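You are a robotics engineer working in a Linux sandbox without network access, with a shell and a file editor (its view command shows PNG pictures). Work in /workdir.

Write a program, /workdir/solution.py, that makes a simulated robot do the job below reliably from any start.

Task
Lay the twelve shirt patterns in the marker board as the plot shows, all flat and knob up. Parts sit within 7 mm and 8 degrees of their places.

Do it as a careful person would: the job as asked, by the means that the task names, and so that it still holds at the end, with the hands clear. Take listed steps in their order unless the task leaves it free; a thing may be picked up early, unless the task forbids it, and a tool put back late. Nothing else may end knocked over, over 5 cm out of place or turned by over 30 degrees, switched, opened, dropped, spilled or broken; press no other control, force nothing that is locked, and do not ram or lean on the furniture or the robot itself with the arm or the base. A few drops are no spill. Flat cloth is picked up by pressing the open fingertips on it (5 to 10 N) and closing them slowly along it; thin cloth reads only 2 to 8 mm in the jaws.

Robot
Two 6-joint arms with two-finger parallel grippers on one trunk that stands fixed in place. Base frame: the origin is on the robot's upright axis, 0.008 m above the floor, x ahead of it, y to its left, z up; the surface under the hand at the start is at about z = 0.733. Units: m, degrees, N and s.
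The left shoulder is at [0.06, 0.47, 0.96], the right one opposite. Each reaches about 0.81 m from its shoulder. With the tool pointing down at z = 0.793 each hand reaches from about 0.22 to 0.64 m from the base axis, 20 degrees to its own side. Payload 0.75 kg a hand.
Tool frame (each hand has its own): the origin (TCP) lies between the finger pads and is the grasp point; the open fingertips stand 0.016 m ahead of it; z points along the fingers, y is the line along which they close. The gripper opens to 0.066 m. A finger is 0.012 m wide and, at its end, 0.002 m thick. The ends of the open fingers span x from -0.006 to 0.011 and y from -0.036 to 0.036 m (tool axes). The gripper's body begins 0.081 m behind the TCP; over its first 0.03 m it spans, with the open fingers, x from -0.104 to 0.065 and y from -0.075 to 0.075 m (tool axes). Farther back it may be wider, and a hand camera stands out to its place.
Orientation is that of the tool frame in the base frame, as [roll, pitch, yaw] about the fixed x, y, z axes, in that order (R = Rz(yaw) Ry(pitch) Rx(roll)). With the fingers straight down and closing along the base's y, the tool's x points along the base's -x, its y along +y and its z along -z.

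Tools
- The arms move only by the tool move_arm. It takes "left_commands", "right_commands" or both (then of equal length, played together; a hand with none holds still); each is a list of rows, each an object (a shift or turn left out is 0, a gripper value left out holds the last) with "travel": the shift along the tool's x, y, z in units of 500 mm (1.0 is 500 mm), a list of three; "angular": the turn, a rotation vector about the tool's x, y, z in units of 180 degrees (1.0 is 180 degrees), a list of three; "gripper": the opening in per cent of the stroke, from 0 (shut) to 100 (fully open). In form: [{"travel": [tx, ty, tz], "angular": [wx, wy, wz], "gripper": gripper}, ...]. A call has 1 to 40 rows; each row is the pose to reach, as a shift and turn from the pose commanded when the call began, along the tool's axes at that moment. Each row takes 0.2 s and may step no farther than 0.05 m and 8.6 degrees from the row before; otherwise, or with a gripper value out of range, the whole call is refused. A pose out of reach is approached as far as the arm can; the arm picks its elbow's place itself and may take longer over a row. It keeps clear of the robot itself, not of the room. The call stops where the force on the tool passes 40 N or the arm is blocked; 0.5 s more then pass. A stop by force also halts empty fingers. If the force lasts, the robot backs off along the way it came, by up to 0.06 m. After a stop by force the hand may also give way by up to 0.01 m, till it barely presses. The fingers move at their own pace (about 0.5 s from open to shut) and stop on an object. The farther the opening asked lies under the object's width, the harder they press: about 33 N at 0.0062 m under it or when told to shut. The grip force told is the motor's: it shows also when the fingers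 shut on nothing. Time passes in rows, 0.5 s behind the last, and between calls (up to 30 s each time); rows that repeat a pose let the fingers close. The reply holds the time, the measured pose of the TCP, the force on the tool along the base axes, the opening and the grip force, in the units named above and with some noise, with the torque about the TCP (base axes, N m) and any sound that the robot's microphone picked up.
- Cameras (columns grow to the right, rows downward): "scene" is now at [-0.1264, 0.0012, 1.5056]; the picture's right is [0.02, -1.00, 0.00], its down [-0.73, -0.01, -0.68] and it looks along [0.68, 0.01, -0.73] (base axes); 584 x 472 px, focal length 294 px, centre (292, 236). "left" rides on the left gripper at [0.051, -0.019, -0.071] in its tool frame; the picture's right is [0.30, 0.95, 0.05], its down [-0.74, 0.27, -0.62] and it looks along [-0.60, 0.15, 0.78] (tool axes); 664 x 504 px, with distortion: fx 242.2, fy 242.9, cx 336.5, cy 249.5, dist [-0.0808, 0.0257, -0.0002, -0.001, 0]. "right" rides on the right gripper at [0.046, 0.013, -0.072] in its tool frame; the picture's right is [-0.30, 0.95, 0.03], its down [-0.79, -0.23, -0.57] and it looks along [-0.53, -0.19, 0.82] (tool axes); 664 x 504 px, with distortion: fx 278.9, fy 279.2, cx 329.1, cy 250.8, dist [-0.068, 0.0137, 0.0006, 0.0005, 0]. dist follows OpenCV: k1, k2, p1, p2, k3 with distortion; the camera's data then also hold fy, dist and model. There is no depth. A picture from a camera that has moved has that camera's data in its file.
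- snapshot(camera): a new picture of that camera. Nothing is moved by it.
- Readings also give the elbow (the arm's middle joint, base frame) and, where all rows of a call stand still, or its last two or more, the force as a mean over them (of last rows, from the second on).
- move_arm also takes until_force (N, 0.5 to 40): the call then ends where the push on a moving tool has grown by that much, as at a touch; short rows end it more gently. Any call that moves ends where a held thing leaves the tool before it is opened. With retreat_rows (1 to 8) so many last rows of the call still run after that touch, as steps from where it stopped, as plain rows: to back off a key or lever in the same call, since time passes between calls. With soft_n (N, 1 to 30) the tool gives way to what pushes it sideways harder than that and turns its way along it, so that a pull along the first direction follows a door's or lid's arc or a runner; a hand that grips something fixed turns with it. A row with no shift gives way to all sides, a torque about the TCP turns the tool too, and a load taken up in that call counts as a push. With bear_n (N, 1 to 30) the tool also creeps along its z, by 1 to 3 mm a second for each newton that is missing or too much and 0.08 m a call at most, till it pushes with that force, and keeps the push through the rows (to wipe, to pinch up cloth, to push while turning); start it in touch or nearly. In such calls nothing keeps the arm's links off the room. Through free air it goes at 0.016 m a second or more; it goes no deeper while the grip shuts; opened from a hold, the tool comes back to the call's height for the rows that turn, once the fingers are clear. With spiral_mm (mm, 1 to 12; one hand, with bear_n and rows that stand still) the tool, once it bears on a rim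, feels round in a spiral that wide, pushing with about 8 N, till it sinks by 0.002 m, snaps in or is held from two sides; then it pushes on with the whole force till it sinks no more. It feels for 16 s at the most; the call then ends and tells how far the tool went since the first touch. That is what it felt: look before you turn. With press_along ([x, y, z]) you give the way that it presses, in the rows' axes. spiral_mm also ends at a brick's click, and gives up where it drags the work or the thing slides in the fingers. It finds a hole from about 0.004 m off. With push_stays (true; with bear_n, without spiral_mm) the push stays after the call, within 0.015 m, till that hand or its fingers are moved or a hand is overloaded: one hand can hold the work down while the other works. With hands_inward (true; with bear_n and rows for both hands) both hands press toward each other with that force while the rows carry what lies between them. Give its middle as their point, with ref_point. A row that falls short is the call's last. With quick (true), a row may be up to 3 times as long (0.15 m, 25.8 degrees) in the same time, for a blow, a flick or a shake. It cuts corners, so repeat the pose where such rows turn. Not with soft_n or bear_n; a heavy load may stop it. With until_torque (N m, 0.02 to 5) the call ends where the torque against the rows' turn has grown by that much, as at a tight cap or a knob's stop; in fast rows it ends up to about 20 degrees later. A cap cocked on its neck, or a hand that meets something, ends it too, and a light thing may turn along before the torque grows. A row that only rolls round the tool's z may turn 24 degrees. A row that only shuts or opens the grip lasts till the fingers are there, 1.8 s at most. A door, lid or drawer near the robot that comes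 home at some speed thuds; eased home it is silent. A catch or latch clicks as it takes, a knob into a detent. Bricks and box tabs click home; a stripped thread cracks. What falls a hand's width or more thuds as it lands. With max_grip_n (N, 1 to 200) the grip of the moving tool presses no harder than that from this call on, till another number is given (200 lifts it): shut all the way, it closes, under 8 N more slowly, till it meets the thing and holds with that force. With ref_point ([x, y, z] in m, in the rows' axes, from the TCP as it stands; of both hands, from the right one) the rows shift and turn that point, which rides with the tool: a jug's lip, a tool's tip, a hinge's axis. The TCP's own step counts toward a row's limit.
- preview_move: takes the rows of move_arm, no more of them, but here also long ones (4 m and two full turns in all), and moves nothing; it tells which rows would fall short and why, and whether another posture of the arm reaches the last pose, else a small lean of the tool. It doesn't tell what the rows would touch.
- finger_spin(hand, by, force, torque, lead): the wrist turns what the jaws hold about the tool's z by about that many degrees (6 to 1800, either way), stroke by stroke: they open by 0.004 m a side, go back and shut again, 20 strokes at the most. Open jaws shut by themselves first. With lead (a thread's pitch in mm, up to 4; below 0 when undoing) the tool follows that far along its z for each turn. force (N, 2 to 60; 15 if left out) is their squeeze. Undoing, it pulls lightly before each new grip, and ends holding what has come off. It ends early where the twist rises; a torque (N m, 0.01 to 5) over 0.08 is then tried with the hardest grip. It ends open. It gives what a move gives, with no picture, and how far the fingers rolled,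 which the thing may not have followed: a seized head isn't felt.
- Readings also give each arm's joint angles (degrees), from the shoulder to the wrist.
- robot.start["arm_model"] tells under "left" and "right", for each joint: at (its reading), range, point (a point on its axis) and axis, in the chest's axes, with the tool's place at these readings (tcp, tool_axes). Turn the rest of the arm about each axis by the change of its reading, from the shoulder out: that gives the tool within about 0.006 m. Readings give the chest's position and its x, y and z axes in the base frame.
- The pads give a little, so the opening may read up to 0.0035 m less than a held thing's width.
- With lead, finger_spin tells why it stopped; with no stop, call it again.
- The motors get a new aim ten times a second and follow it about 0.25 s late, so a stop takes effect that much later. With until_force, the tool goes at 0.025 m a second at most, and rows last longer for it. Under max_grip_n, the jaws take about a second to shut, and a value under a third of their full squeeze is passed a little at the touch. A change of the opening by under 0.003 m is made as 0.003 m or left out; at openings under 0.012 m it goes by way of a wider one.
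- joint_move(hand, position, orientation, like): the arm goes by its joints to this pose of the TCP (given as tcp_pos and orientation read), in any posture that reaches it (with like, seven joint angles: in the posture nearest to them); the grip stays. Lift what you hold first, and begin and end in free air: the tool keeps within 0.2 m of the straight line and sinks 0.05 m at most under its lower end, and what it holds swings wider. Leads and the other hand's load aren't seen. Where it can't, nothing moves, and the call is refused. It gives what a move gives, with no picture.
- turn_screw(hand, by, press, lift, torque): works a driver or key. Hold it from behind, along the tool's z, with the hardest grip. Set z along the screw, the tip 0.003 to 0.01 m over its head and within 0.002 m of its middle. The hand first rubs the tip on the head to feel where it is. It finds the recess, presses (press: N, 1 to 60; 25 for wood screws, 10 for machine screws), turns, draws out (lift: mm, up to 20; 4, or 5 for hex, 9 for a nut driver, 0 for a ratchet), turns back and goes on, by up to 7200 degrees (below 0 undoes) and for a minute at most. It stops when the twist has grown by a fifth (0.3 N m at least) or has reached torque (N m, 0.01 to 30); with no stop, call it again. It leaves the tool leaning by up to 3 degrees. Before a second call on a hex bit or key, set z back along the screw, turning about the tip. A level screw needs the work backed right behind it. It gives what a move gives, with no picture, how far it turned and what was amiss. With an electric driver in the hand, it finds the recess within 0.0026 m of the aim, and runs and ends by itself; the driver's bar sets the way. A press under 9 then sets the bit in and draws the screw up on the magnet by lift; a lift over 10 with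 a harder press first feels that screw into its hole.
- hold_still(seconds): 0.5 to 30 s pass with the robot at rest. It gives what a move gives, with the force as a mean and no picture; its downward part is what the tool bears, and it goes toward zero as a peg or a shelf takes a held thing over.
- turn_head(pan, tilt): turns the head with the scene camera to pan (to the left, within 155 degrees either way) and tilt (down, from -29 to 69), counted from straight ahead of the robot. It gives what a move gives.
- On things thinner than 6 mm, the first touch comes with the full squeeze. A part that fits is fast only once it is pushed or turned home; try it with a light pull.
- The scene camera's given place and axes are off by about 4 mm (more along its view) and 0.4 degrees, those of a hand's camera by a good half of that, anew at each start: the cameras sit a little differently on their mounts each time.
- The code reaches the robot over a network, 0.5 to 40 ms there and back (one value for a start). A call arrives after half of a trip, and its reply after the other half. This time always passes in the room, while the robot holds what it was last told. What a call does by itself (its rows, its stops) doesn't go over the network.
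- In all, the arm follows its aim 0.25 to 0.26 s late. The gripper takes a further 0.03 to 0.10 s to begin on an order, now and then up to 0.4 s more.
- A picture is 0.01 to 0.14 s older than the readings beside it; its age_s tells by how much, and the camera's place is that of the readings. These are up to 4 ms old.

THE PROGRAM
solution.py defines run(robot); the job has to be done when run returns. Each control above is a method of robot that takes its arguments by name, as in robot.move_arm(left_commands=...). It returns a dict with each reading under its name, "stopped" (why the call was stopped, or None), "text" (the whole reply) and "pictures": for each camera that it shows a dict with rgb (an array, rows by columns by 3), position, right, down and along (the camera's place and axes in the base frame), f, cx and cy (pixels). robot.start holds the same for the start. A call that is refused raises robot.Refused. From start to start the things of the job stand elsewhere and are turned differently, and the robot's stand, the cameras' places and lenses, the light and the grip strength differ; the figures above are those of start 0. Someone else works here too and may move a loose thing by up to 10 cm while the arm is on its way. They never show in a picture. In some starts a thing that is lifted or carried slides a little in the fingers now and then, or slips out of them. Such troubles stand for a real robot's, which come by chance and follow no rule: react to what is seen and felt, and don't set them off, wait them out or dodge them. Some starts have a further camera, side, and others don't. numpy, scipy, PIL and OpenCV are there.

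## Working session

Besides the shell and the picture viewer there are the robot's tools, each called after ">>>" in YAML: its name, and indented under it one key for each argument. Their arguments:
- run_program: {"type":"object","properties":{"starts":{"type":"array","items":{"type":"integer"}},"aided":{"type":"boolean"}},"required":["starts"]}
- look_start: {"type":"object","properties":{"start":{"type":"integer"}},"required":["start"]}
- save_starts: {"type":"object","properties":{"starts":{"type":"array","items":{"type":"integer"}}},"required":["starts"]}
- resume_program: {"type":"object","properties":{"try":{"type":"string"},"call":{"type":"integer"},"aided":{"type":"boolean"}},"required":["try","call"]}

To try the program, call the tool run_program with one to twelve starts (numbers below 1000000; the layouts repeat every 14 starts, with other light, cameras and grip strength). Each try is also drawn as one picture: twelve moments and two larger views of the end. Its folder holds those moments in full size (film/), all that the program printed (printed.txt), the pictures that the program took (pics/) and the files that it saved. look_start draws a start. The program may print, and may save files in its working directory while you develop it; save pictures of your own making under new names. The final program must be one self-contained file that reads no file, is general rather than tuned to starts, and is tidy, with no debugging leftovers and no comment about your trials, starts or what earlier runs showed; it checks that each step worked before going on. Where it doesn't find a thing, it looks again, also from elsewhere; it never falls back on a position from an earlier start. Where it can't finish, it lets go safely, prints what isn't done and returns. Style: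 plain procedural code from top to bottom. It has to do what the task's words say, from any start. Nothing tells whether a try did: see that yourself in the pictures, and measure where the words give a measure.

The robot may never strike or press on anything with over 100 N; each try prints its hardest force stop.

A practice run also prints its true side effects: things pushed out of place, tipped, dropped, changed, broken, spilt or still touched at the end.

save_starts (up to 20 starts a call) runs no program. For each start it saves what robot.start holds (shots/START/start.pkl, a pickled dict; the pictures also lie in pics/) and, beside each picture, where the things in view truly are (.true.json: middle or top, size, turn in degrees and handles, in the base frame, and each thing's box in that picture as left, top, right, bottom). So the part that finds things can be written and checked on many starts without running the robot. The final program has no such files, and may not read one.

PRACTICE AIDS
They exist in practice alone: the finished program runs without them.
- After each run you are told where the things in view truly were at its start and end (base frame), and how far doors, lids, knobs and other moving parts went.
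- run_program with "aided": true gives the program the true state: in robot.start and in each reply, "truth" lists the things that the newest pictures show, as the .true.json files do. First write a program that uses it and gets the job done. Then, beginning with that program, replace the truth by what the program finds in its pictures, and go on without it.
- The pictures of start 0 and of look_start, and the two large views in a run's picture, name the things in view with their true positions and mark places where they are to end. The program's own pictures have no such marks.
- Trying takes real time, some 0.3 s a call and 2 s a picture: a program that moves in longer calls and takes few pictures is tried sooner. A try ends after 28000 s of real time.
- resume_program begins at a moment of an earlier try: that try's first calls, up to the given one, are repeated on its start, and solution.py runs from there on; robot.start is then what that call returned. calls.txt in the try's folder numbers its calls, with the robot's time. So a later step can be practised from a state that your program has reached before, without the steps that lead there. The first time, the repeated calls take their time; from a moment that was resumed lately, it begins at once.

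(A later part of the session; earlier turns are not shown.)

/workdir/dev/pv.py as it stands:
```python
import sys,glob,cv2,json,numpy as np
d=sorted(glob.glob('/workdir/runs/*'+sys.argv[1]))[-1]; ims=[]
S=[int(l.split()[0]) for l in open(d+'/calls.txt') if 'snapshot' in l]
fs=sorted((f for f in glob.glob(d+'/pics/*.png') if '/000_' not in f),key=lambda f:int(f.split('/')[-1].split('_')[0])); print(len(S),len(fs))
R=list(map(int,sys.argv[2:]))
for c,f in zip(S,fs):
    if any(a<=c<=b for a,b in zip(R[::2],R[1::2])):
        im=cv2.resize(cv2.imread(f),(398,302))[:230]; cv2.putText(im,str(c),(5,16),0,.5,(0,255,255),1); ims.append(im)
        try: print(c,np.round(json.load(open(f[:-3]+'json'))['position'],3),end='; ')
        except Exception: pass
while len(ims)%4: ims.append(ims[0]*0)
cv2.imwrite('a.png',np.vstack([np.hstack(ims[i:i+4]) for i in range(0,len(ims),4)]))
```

```bash
cd /workdir/dev; awk '$2>700 && $2<1000' ../runs/022_start405/calls.txt | awk '{printf "%s:%s:%s ", $1,$2,substr($4,1,1)}'; echo; python3 pv.py 022_start405 470 540
```

```text
414:702.8:m 415:702.8:s 416:710.4:m 417:710.4:s 418:716.4:m 419:716.4:s 420:722.2:m 421:722.2:s 422:728.3:m 423:728.3:s 424:737.5:m 425:737.5:s 426:739.3:m 427:739.3:s 428:740.5:m 429:741.4:m 430:742.3:m 431:743.2:m 432:743.2:s 433:744.6:m 434:746.4:m 435:746.4:s 436:755.1:m 437:758.4:m 438:758.4:s 439:759.9:m 440:759.9:s 441:761.5:m 442:761.5:s 443:762.9:m 444:763.8:m 445:764.7:m 446:765.6:m 447:765.6:s 448:766.9:m 449:767.8:m 450:768.7:m 451:769.6:m 452:770.5:m 453:771.4:m 454:771.4:s 455:772.9:m 456:774.0:m 457:774.0:s 458:775.4:m 459:775.5:s 460:784.3:m 461:785.2:m 462:785.3:s 463:787.1:m 464:787.1:s 465:788.4:m 466:789.3:m 467:789.3:s 468:790.7:m 469:792.2:m 470:792.3:s 471:798.0:m 472:798.0:s 473:799.5:m 474:799.6:s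 475:801.1:m 476:801.1:s 477:802.4:m 478:803.3:m 479:804.2:m 480:805.1:m 481:806.1:m 482:807.0:m 483:807.0:s 484:808.0:m 485:809.0:m 486:809.9:m 487:810.8:m 488:811.7:m 489:812.6:m 490:812.6:s 491:814.1:m 492:815.2:m 493:815.2:s 494:816.7:m 495:816.7:s 496:822.6:m 497:822.6:s 498:824.5:m 499:824.5:s 500:825.7:m 501:826.6:m 502:826.6:s 503:828.0:m 504:829.9:m 505:830.6:j 506:836.2:m 507:836.2:s 508:842.0:m 509:842.0:s 510:847.9:m 511:847.9:s 512:853.7:m 513:853.7:s 514:862.5:m 515:863.8:m 516:863.9:s 517:873.0:m 518:873.0:s 519:874.9:m 520:874.9:s 521:876.1:m 522:877.0:m 523:877.0:s 524:878.4:m 525:880.0:m 526:880.0:s 527:885.7:m 528:885.7:s 529:887.3:m 530:887.3:s 531:888.8:m 532:889.7:m 533:889.7:s 534:891.1:m 535:892.0:m 536:892.0:s 537:893.0:m 538:893.9:m 539:894.9:m 540:895.8:m 541:896.7:m 542:897.6:m 543:897.6:s 544:899.4:m 545:900.5:m 546:900.5:s 547:902.0:m 548:902.0:s 549:907.9:m 550:907.9:s 551:909.9:m 552:909.9:s 553:911.1:m 554:912.0:m 555:912.0:s 556:913.5:m 557:915.1:m 558:915.1:s 559:920.8:m 560:920.8:s 561:922.3:m 562:923.2:m 563:923.2:s 564:924.7:m 565:925.7:m 566:926.6:m 567:926.6:s 568:928.0:m 569:928.9:m 570:928.9:s 571:929.9:m 572:931.0:m 573:932.0:m 574:932.9:m 575:933.8:m 576:934.7:m 577:934.7:s 578:936.1:m 579:937.3:m 580:937.3:s 581:938.7:m 582:938.7:s 583:944.6:m 584:944.6:s 585:946.9:m 586:947.9:m 587:947.9:s 588:949.1:m 589:949.1:s 590:950.5:m 591:952.0:m 592:952.0:s 593:957.7:m 594:957.7:s 595:959.2:m 596:960.3:m 597:960.3:s 598:961.9:m 599:962.8:m 600:962.8:s 601:964.1:m 602:965.0:m 603:966.0:m 604:966.9:m 605:967.8:m 606:967.8:s 607:968.8:m 608:969.7:m 609:970.6:m 610:971.6:m 611:972.5:m 612:973.4:m 613:973.4:s 614:974.8:m 615:976.0:m 616:976.0:s 617:977.4:m 618:977.4:s 619:983.2:m 620:983.2:s 621:985.6:m 622:985.6:s 623:986.8:m 624:986.8:s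 625:988.2:m 626:989.7:m 627:989.7:s 628:995.5:m 629:995.5:s 630:997.0:m 631:997.0:s 632:998.5:m 633:998.5:s 634:999.8:m 
610 610
470 [0.323 0.094 0.884]; 472 [0.313 0.092 0.881]; 474 [0.319 0.091 0.866]; 476 [0.318 0.092 0.851]; 483 [0.321 0.091 0.845]; 490 [0.32  0.091 0.843]; 493 [0.316 0.088 0.865]; 495 [0.317 0.087 0.901]; 497 [0.334 0.102 0.926]; 499 [0.322 0.094 0.869]; 502 [0.321 0.094 0.844]; 507 [0.276 0.106 0.98 ]; 509 [0.384 0.176 0.917]; 511 [0.304 0.152 0.92 ]; 513 [0.327 0.073 0.918]; 516 [0.414 0.125 0.916]; 518 [0.363 0.154 0.922]; 520 [0.377 0.16  0.864]; 523 [0.379 0.161 0.841]; 526 [0.378 0.161 0.88 ]; 528 [0.373 0.158 0.885]; 530 [0.377 0.159 0.862]; 533 [0.377 0.157 0.848]; 536 [0.377 0.158 0.842]; 
```

View /workdir/dev/a.png

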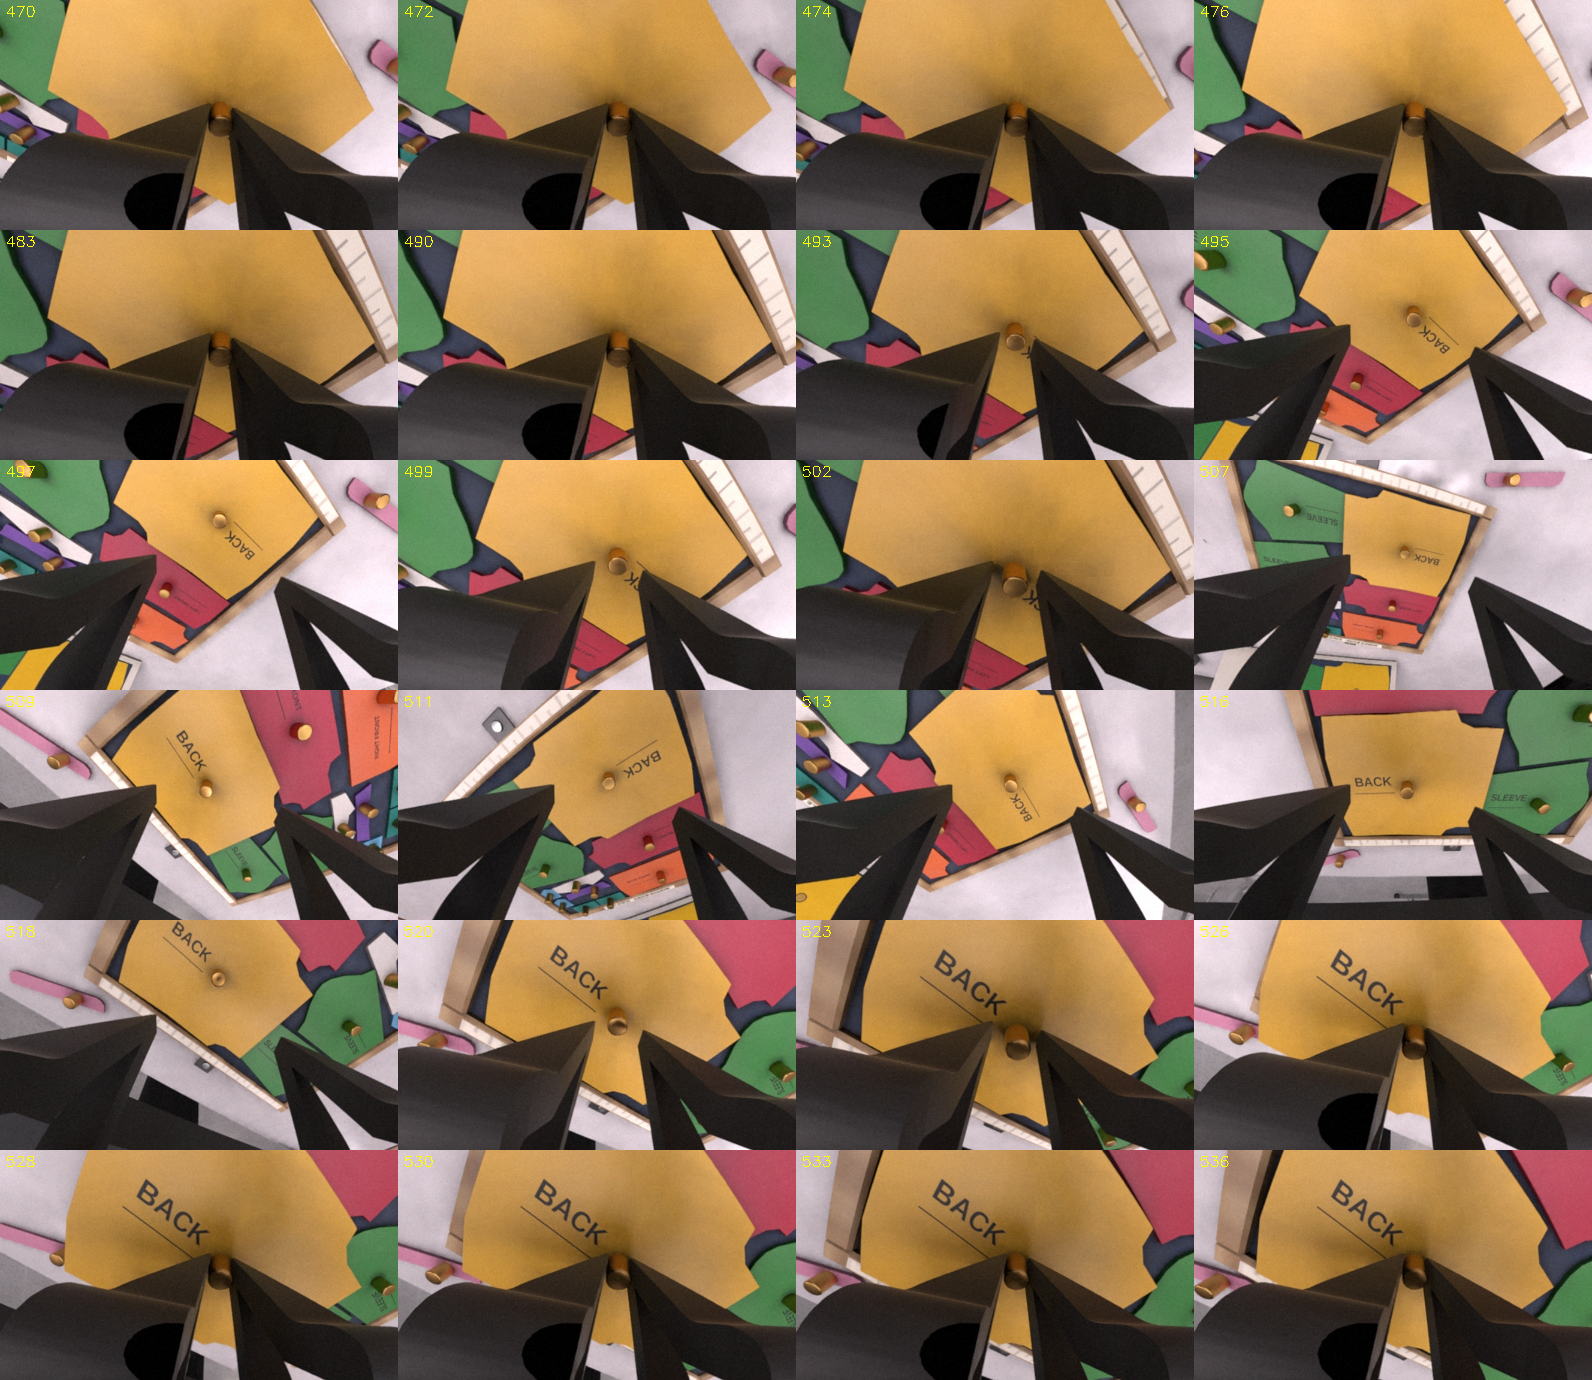

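```bash
cd /workdir/dev; cat > pb.py <<'E'
import sys,glob,cv2,json,numpy as np
d=sorted(glob.glob('/workdir/runs/*'+sys.argv[1]))[-1]; ims=[]
S=[int(l.split()[0]) for l in open(d+'/calls.txt') if 'snapshot' in l]
fs=sorted((f for f in glob.glob(d+'/pics/*.png') if '/000_' not in f),key=lambda f:int(f.split('/')[-1].split('_')[0]))
for c in map(int,sys.argv[2:]):
    i=int(np.argmin(np.abs(np.array(S)-c))); im=cv2.resize(cv2.imread(fs[i]),(930,706),interpolation=cv2.INTER_CUBIC)[:560]; cv2.putText(im,str(S[i]),(5,16),0,.5,(0,255,255),1); ims.append(im)
while len(ims)%2: ims.append(ims[0]*0)
cv2.imwrite('a.png',np.vstack([np.hstack(ims[i:i+2]) for i in range(0,len(ims),2)]))
E
python3 pb.py 022_start405 509 511 516 518 1786 1788
```

```text
(no output)
```

View /workdir/dev/a.png

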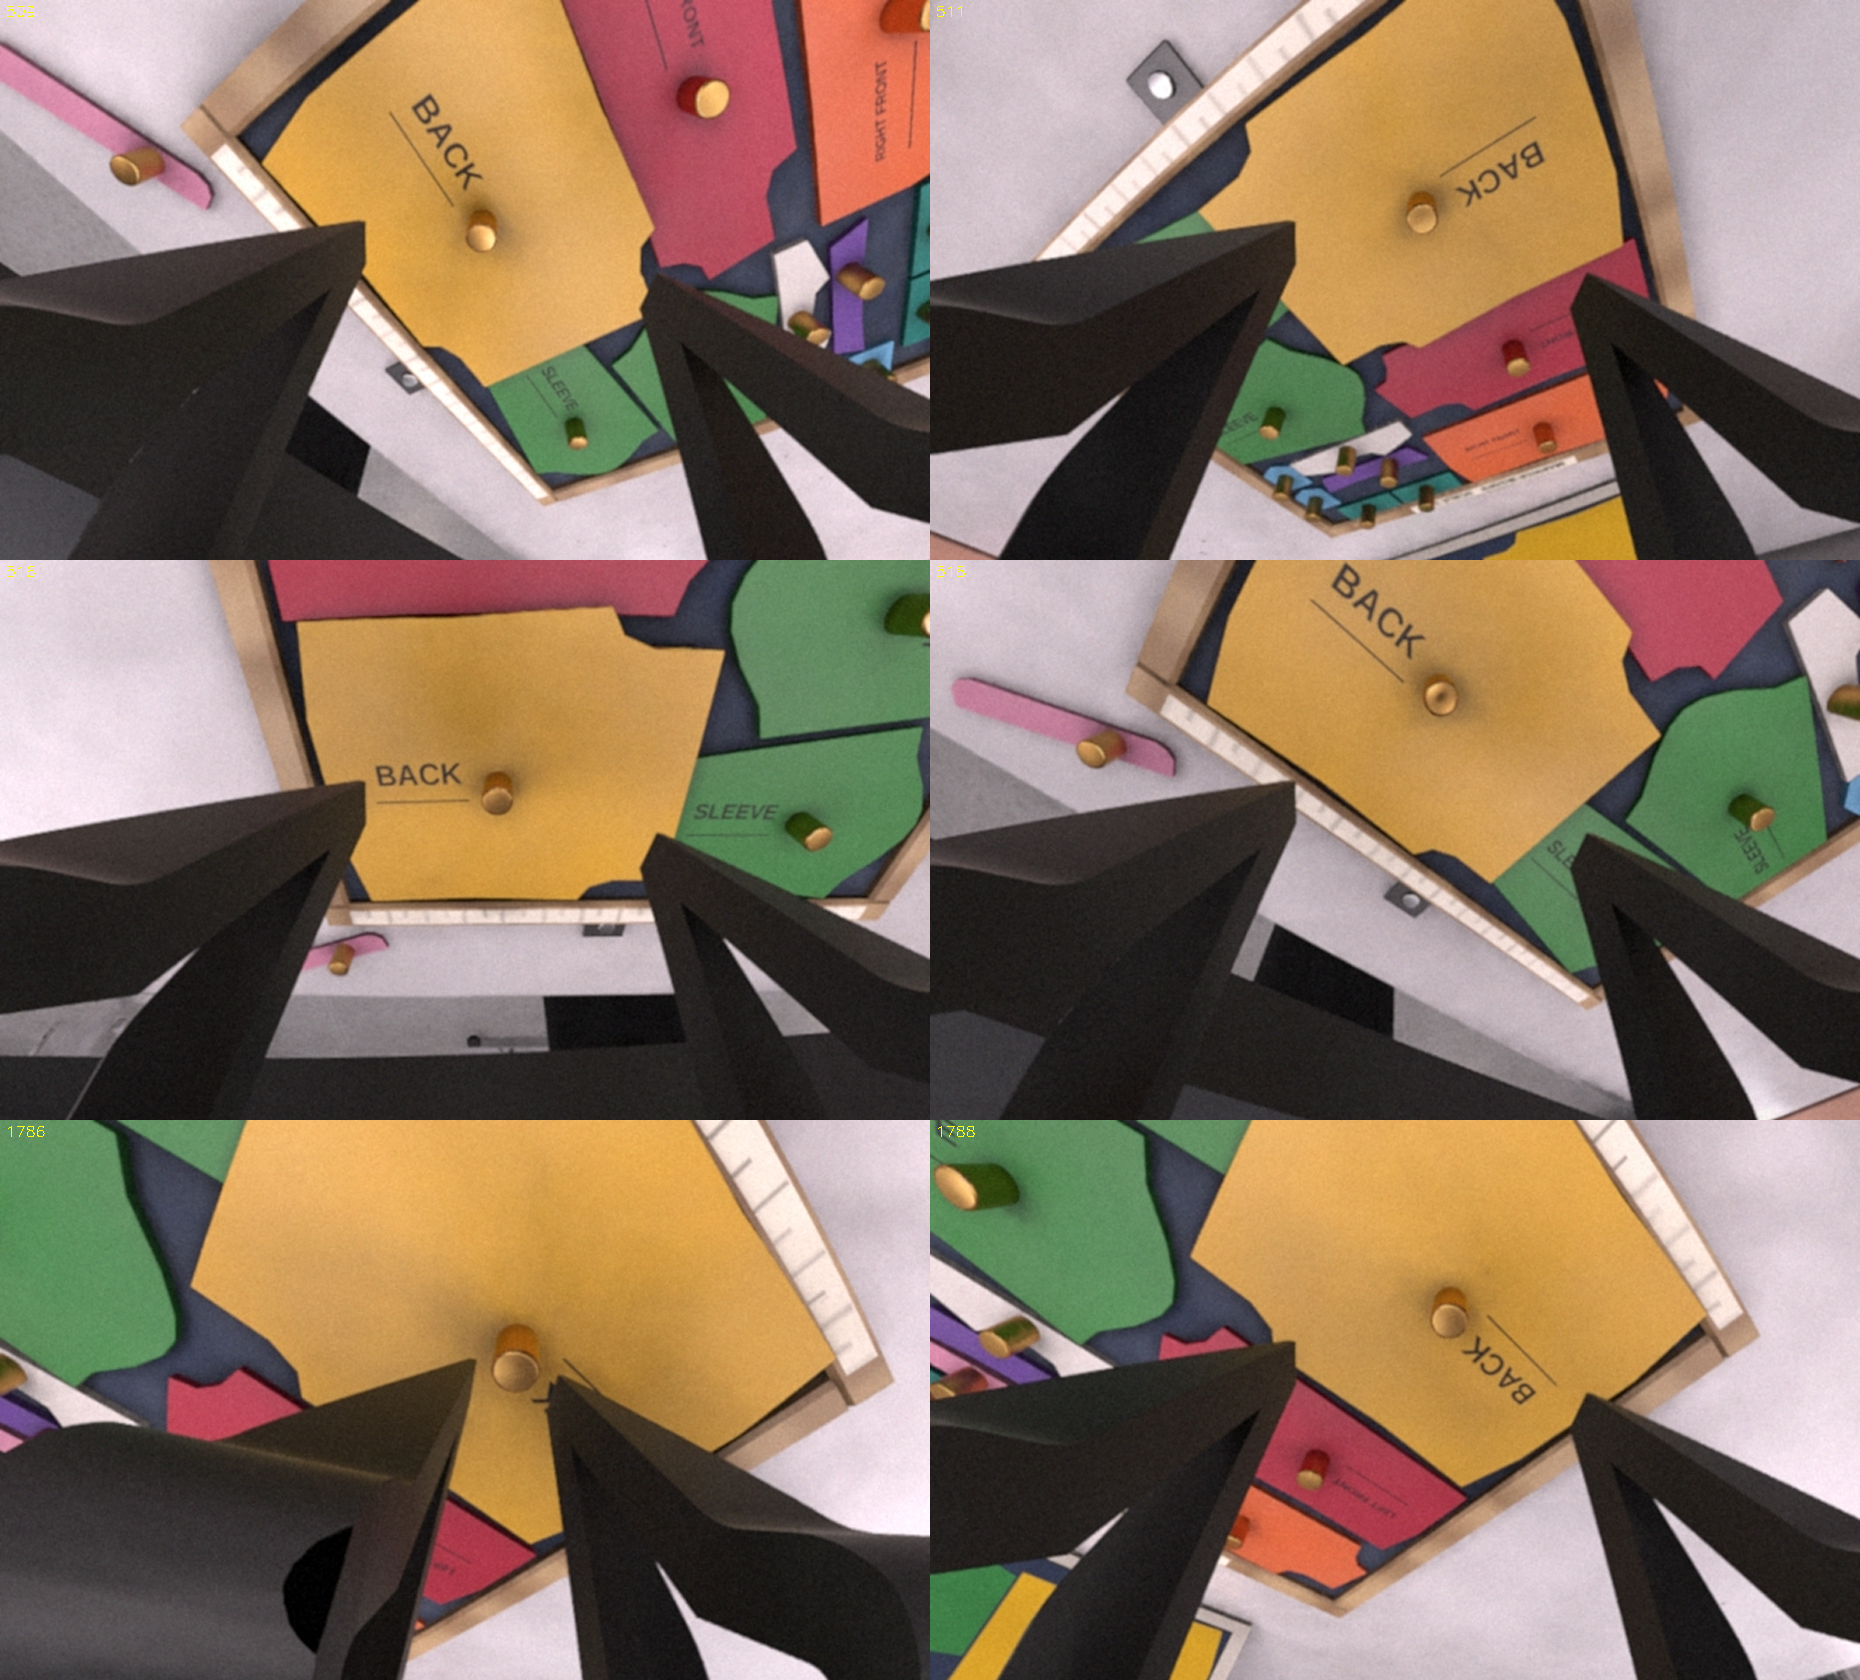

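```bash
cd /workdir/dev; awk '$1<414' ../runs/022_start405/calls.txt | awk '{printf "%s:%d:%s ", $1,$2,substr($4,1,1)}'; echo; python3 pv.py 022_start405 96 160 >/dev/null
```

```text
1:1:j 2:3:j 3:4:t 4:4:s 5:12:m 6:12:s 7:18:m 8:18:s 9:24:m 10:24:s 11:32:m 12:32:s 13:38:m 14:38:s 15:44:m 16:44:s 17:52:m 18:58:m 19:58:s 20:64:m 21:64:s 22:69:m 23:69:s 24:75:m 25:75:s 26:81:m 27:81:s 28:86:m 29:86:s 30:87:s 31:92:m 32:92:s 33:106:m 34:111:m 35:111:s 36:118:m 37:126:m 38:126:s 39:134:m 40:140:m 41:140:s 42:148:m 43:148:s 44:155:m 45:162:m 46:162:s 47:170:m 48:170:s 49:176:m 50:183:m 51:183:s 52:191:m 53:196:m 54:196:s 55:203:m 56:203:s 57:205:m 58:205:s 59:206:m 60:206:s 61:208:m 62:209:m 63:209:s 64:218:m 65:220:m 66:220:s 67:222:m 68:223:m 69:223:s 70:224:m 71:225:m 72:225:s 73:226:m 74:227:m 75:228:m 76:229:m 77:229:s 78:230:m 79:231:m 80:231:s 81:232:m 82:233:m 83:233:s 84:235:m 85:235:s 86:241:m 87:241:s 88:243:m 89:243:s 90:244:m 91:245:m 92:246:m 93:247:m 94:247:s 95:248:m 96:250:m 97:250:s 98:257:m 99:257:s 100:258:m 101:258:s 102:260:m 103:260:s 104:261:m 105:261:s 106:262:m 107:263:m 108:264:m 109:264:s 110:265:m 111:266:m 112:266:s 113:268:m 114:268:s 115:275:m 116:275:s 117:278:m 118:278:s 119:279:m 120:280:m 121:281:m 122:282:m 123:282:s 124:283:m 125:285:m 126:285:s 127:291:m 128:291:s 129:293:m 130:293:s 131:294:m 132:295:m 133:295:s 134:296:m 135:297:m 136:297:s 137:298:m 138:299:m 139:299:s 140:301:m 141:302:m 142:302:s 143:303:m 144:303:s 145:309:m 146:310:s 147:311:m 148:312:m 149:312:s 150:314:m 151:315:m 152:315:s 153:316:m 154:318:m 155:318:s 156:325:m 157:325:s 158:326:m 159:326:s 160:327:m 161:327:s 162:328:m 163:328:s 164:330:m 165:330:m 166:331:m 167:331:s 168:333:m 169:334:m 170:334:s 171:335:m 172:335:s 173:345:m 174:347:m 175:361:m 176:361:s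 177:363:m 178:363:s 179:365:m 180:365:s 181:366:m 182:368:m 183:368:s 184:377:m 185:379:m 186:379:s 187:381:m 188:382:m 189:382:s 190:383:m 191:383:s 192:384:m 193:385:m 194:385:s 195:386:m 196:387:m 197:388:m 198:389:m 199:390:m 200:390:s 201:392:m 202:393:m 203:393:s 204:394:m 205:394:s 206:403:m 207:408:m 208:408:s 209:410:m 210:410:s 211:411:m 212:412:m 213:413:m 214:413:s 215:415:m 216:422:m 217:422:s 218:429:m 219:429:s 220:435:m 221:435:s 222:440:m 223:440:s 224:446:m 225:446:s 226:455:m 227:455:s 228:457:m 229:457:s 230:458:m 231:459:m 232:460:m 233:461:m 234:461:s 235:462:m 236:464:m 237:464:s 238:471:m 239:471:s 240:472:m 241:472:s 242:474:m 243:475:m 244:476:m 245:476:s 246:477:m 247:478:m 248:479:m 249:480:m 250:481:m 251:481:s 252:482:m 253:483:m 254:483:s 255:484:m 256:485:m 257:485:s 258:487:m 259:487:s 260:493:m 261:493:s 262:495:m 263:495:s 264:496:m 265:497:m 266:497:s 267:498:m 268:500:m 269:500:s 270:506:m 271:506:s 272:507:m 273:507:s 274:509:m 275:509:s 276:510:m 277:511:m 278:512:m 279:513:m 280:513:s 281:514:m 282:514:s 283:515:m 284:517:m 285:517:s 286:518:m 287:518:s 288:527:m 289:535:m 290:535:s 291:537:m 292:538:m 293:538:s 294:539:m 295:540:m 296:540:s 297:541:m 298:543:m 299:543:s 300:549:m 301:549:s 302:550:m 303:550:s 304:552:m 305:552:s 306:553:m 307:554:m 308:555:m 309:555:s 310:556:m 311:556:s 312:558:m 313:559:m 314:559:s 315:560:m 316:560:s 317:569:m 318:575:m 319:575:s 320:577:m 321:577:s 322:578:m 323:578:s 324:580:m 325:581:m 326:581:s 327:587:m 328:587:s 329:589:m 330:589:s 331:590:m 332:590:s 333:591:m 334:592:m 335:593:m 336:594:m 337:595:m 338:596:m 339:597:m 340:598:m 341:599:m 342:600:m 343:600:s 344:601:m 345:602:m 346:603:m 347:603:s 348:604:m 349:605:m 350:605:s 351:607:m 352:607:s 353:613:m 354:613:s 355:615:m 356:615:s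 357:616:m 358:617:m 359:618:m 360:619:m 361:619:s 362:621:m 363:622:m 364:622:s 365:631:m 366:634:m 367:634:s 368:635:m 369:635:s 370:636:m 371:637:m 372:638:m 373:638:s 374:640:m 375:640:s 376:649:m 377:651:m 378:657:m 379:657:s 380:659:m 381:659:s 382:661:m 383:661:m 384:662:s 385:663:m 386:664:m 387:664:s 388:671:m 389:671:s 390:673:m 391:673:s 392:675:m 393:675:s 394:676:m 395:677:m 396:678:m 397:678:s 398:679:m 399:680:m 400:681:m 401:682:m 402:683:m 403:683:s 404:684:m 405:685:m 406:685:s 407:687:m 408:687:s 409:693:m 410:693:s 411:695:m 412:695:s 413:697:m 
```

View /workdir/dev/a.png

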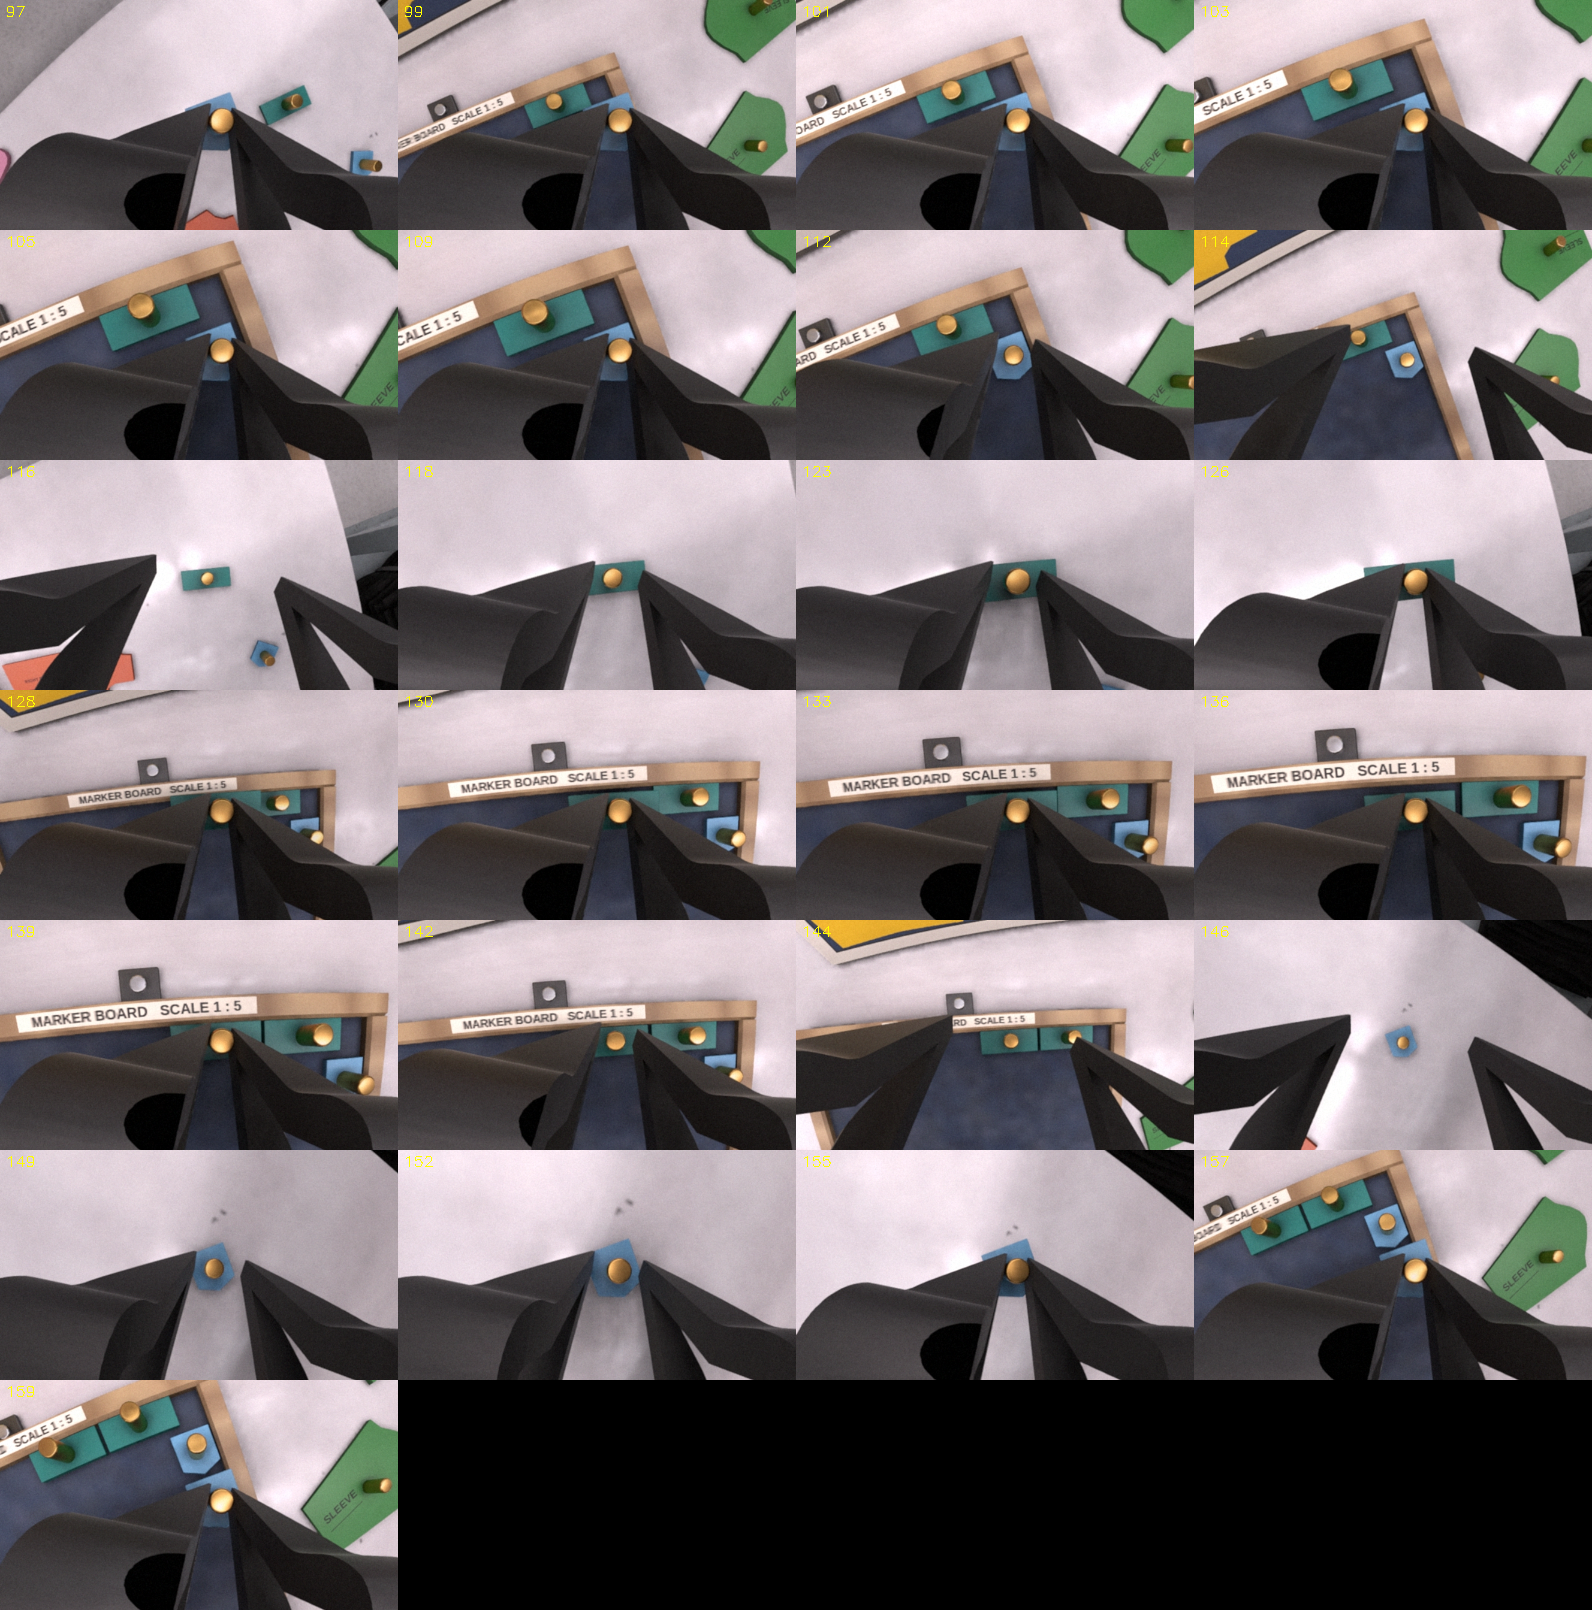

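```bash
cd /workdir/dev; python3 pv.py 022_start405 167 180 205 227 >/dev/null; cp a.png b.png; python3 pv.py 022_start405 326 352 386 427 >/dev/null
```

```text
(no output)
```

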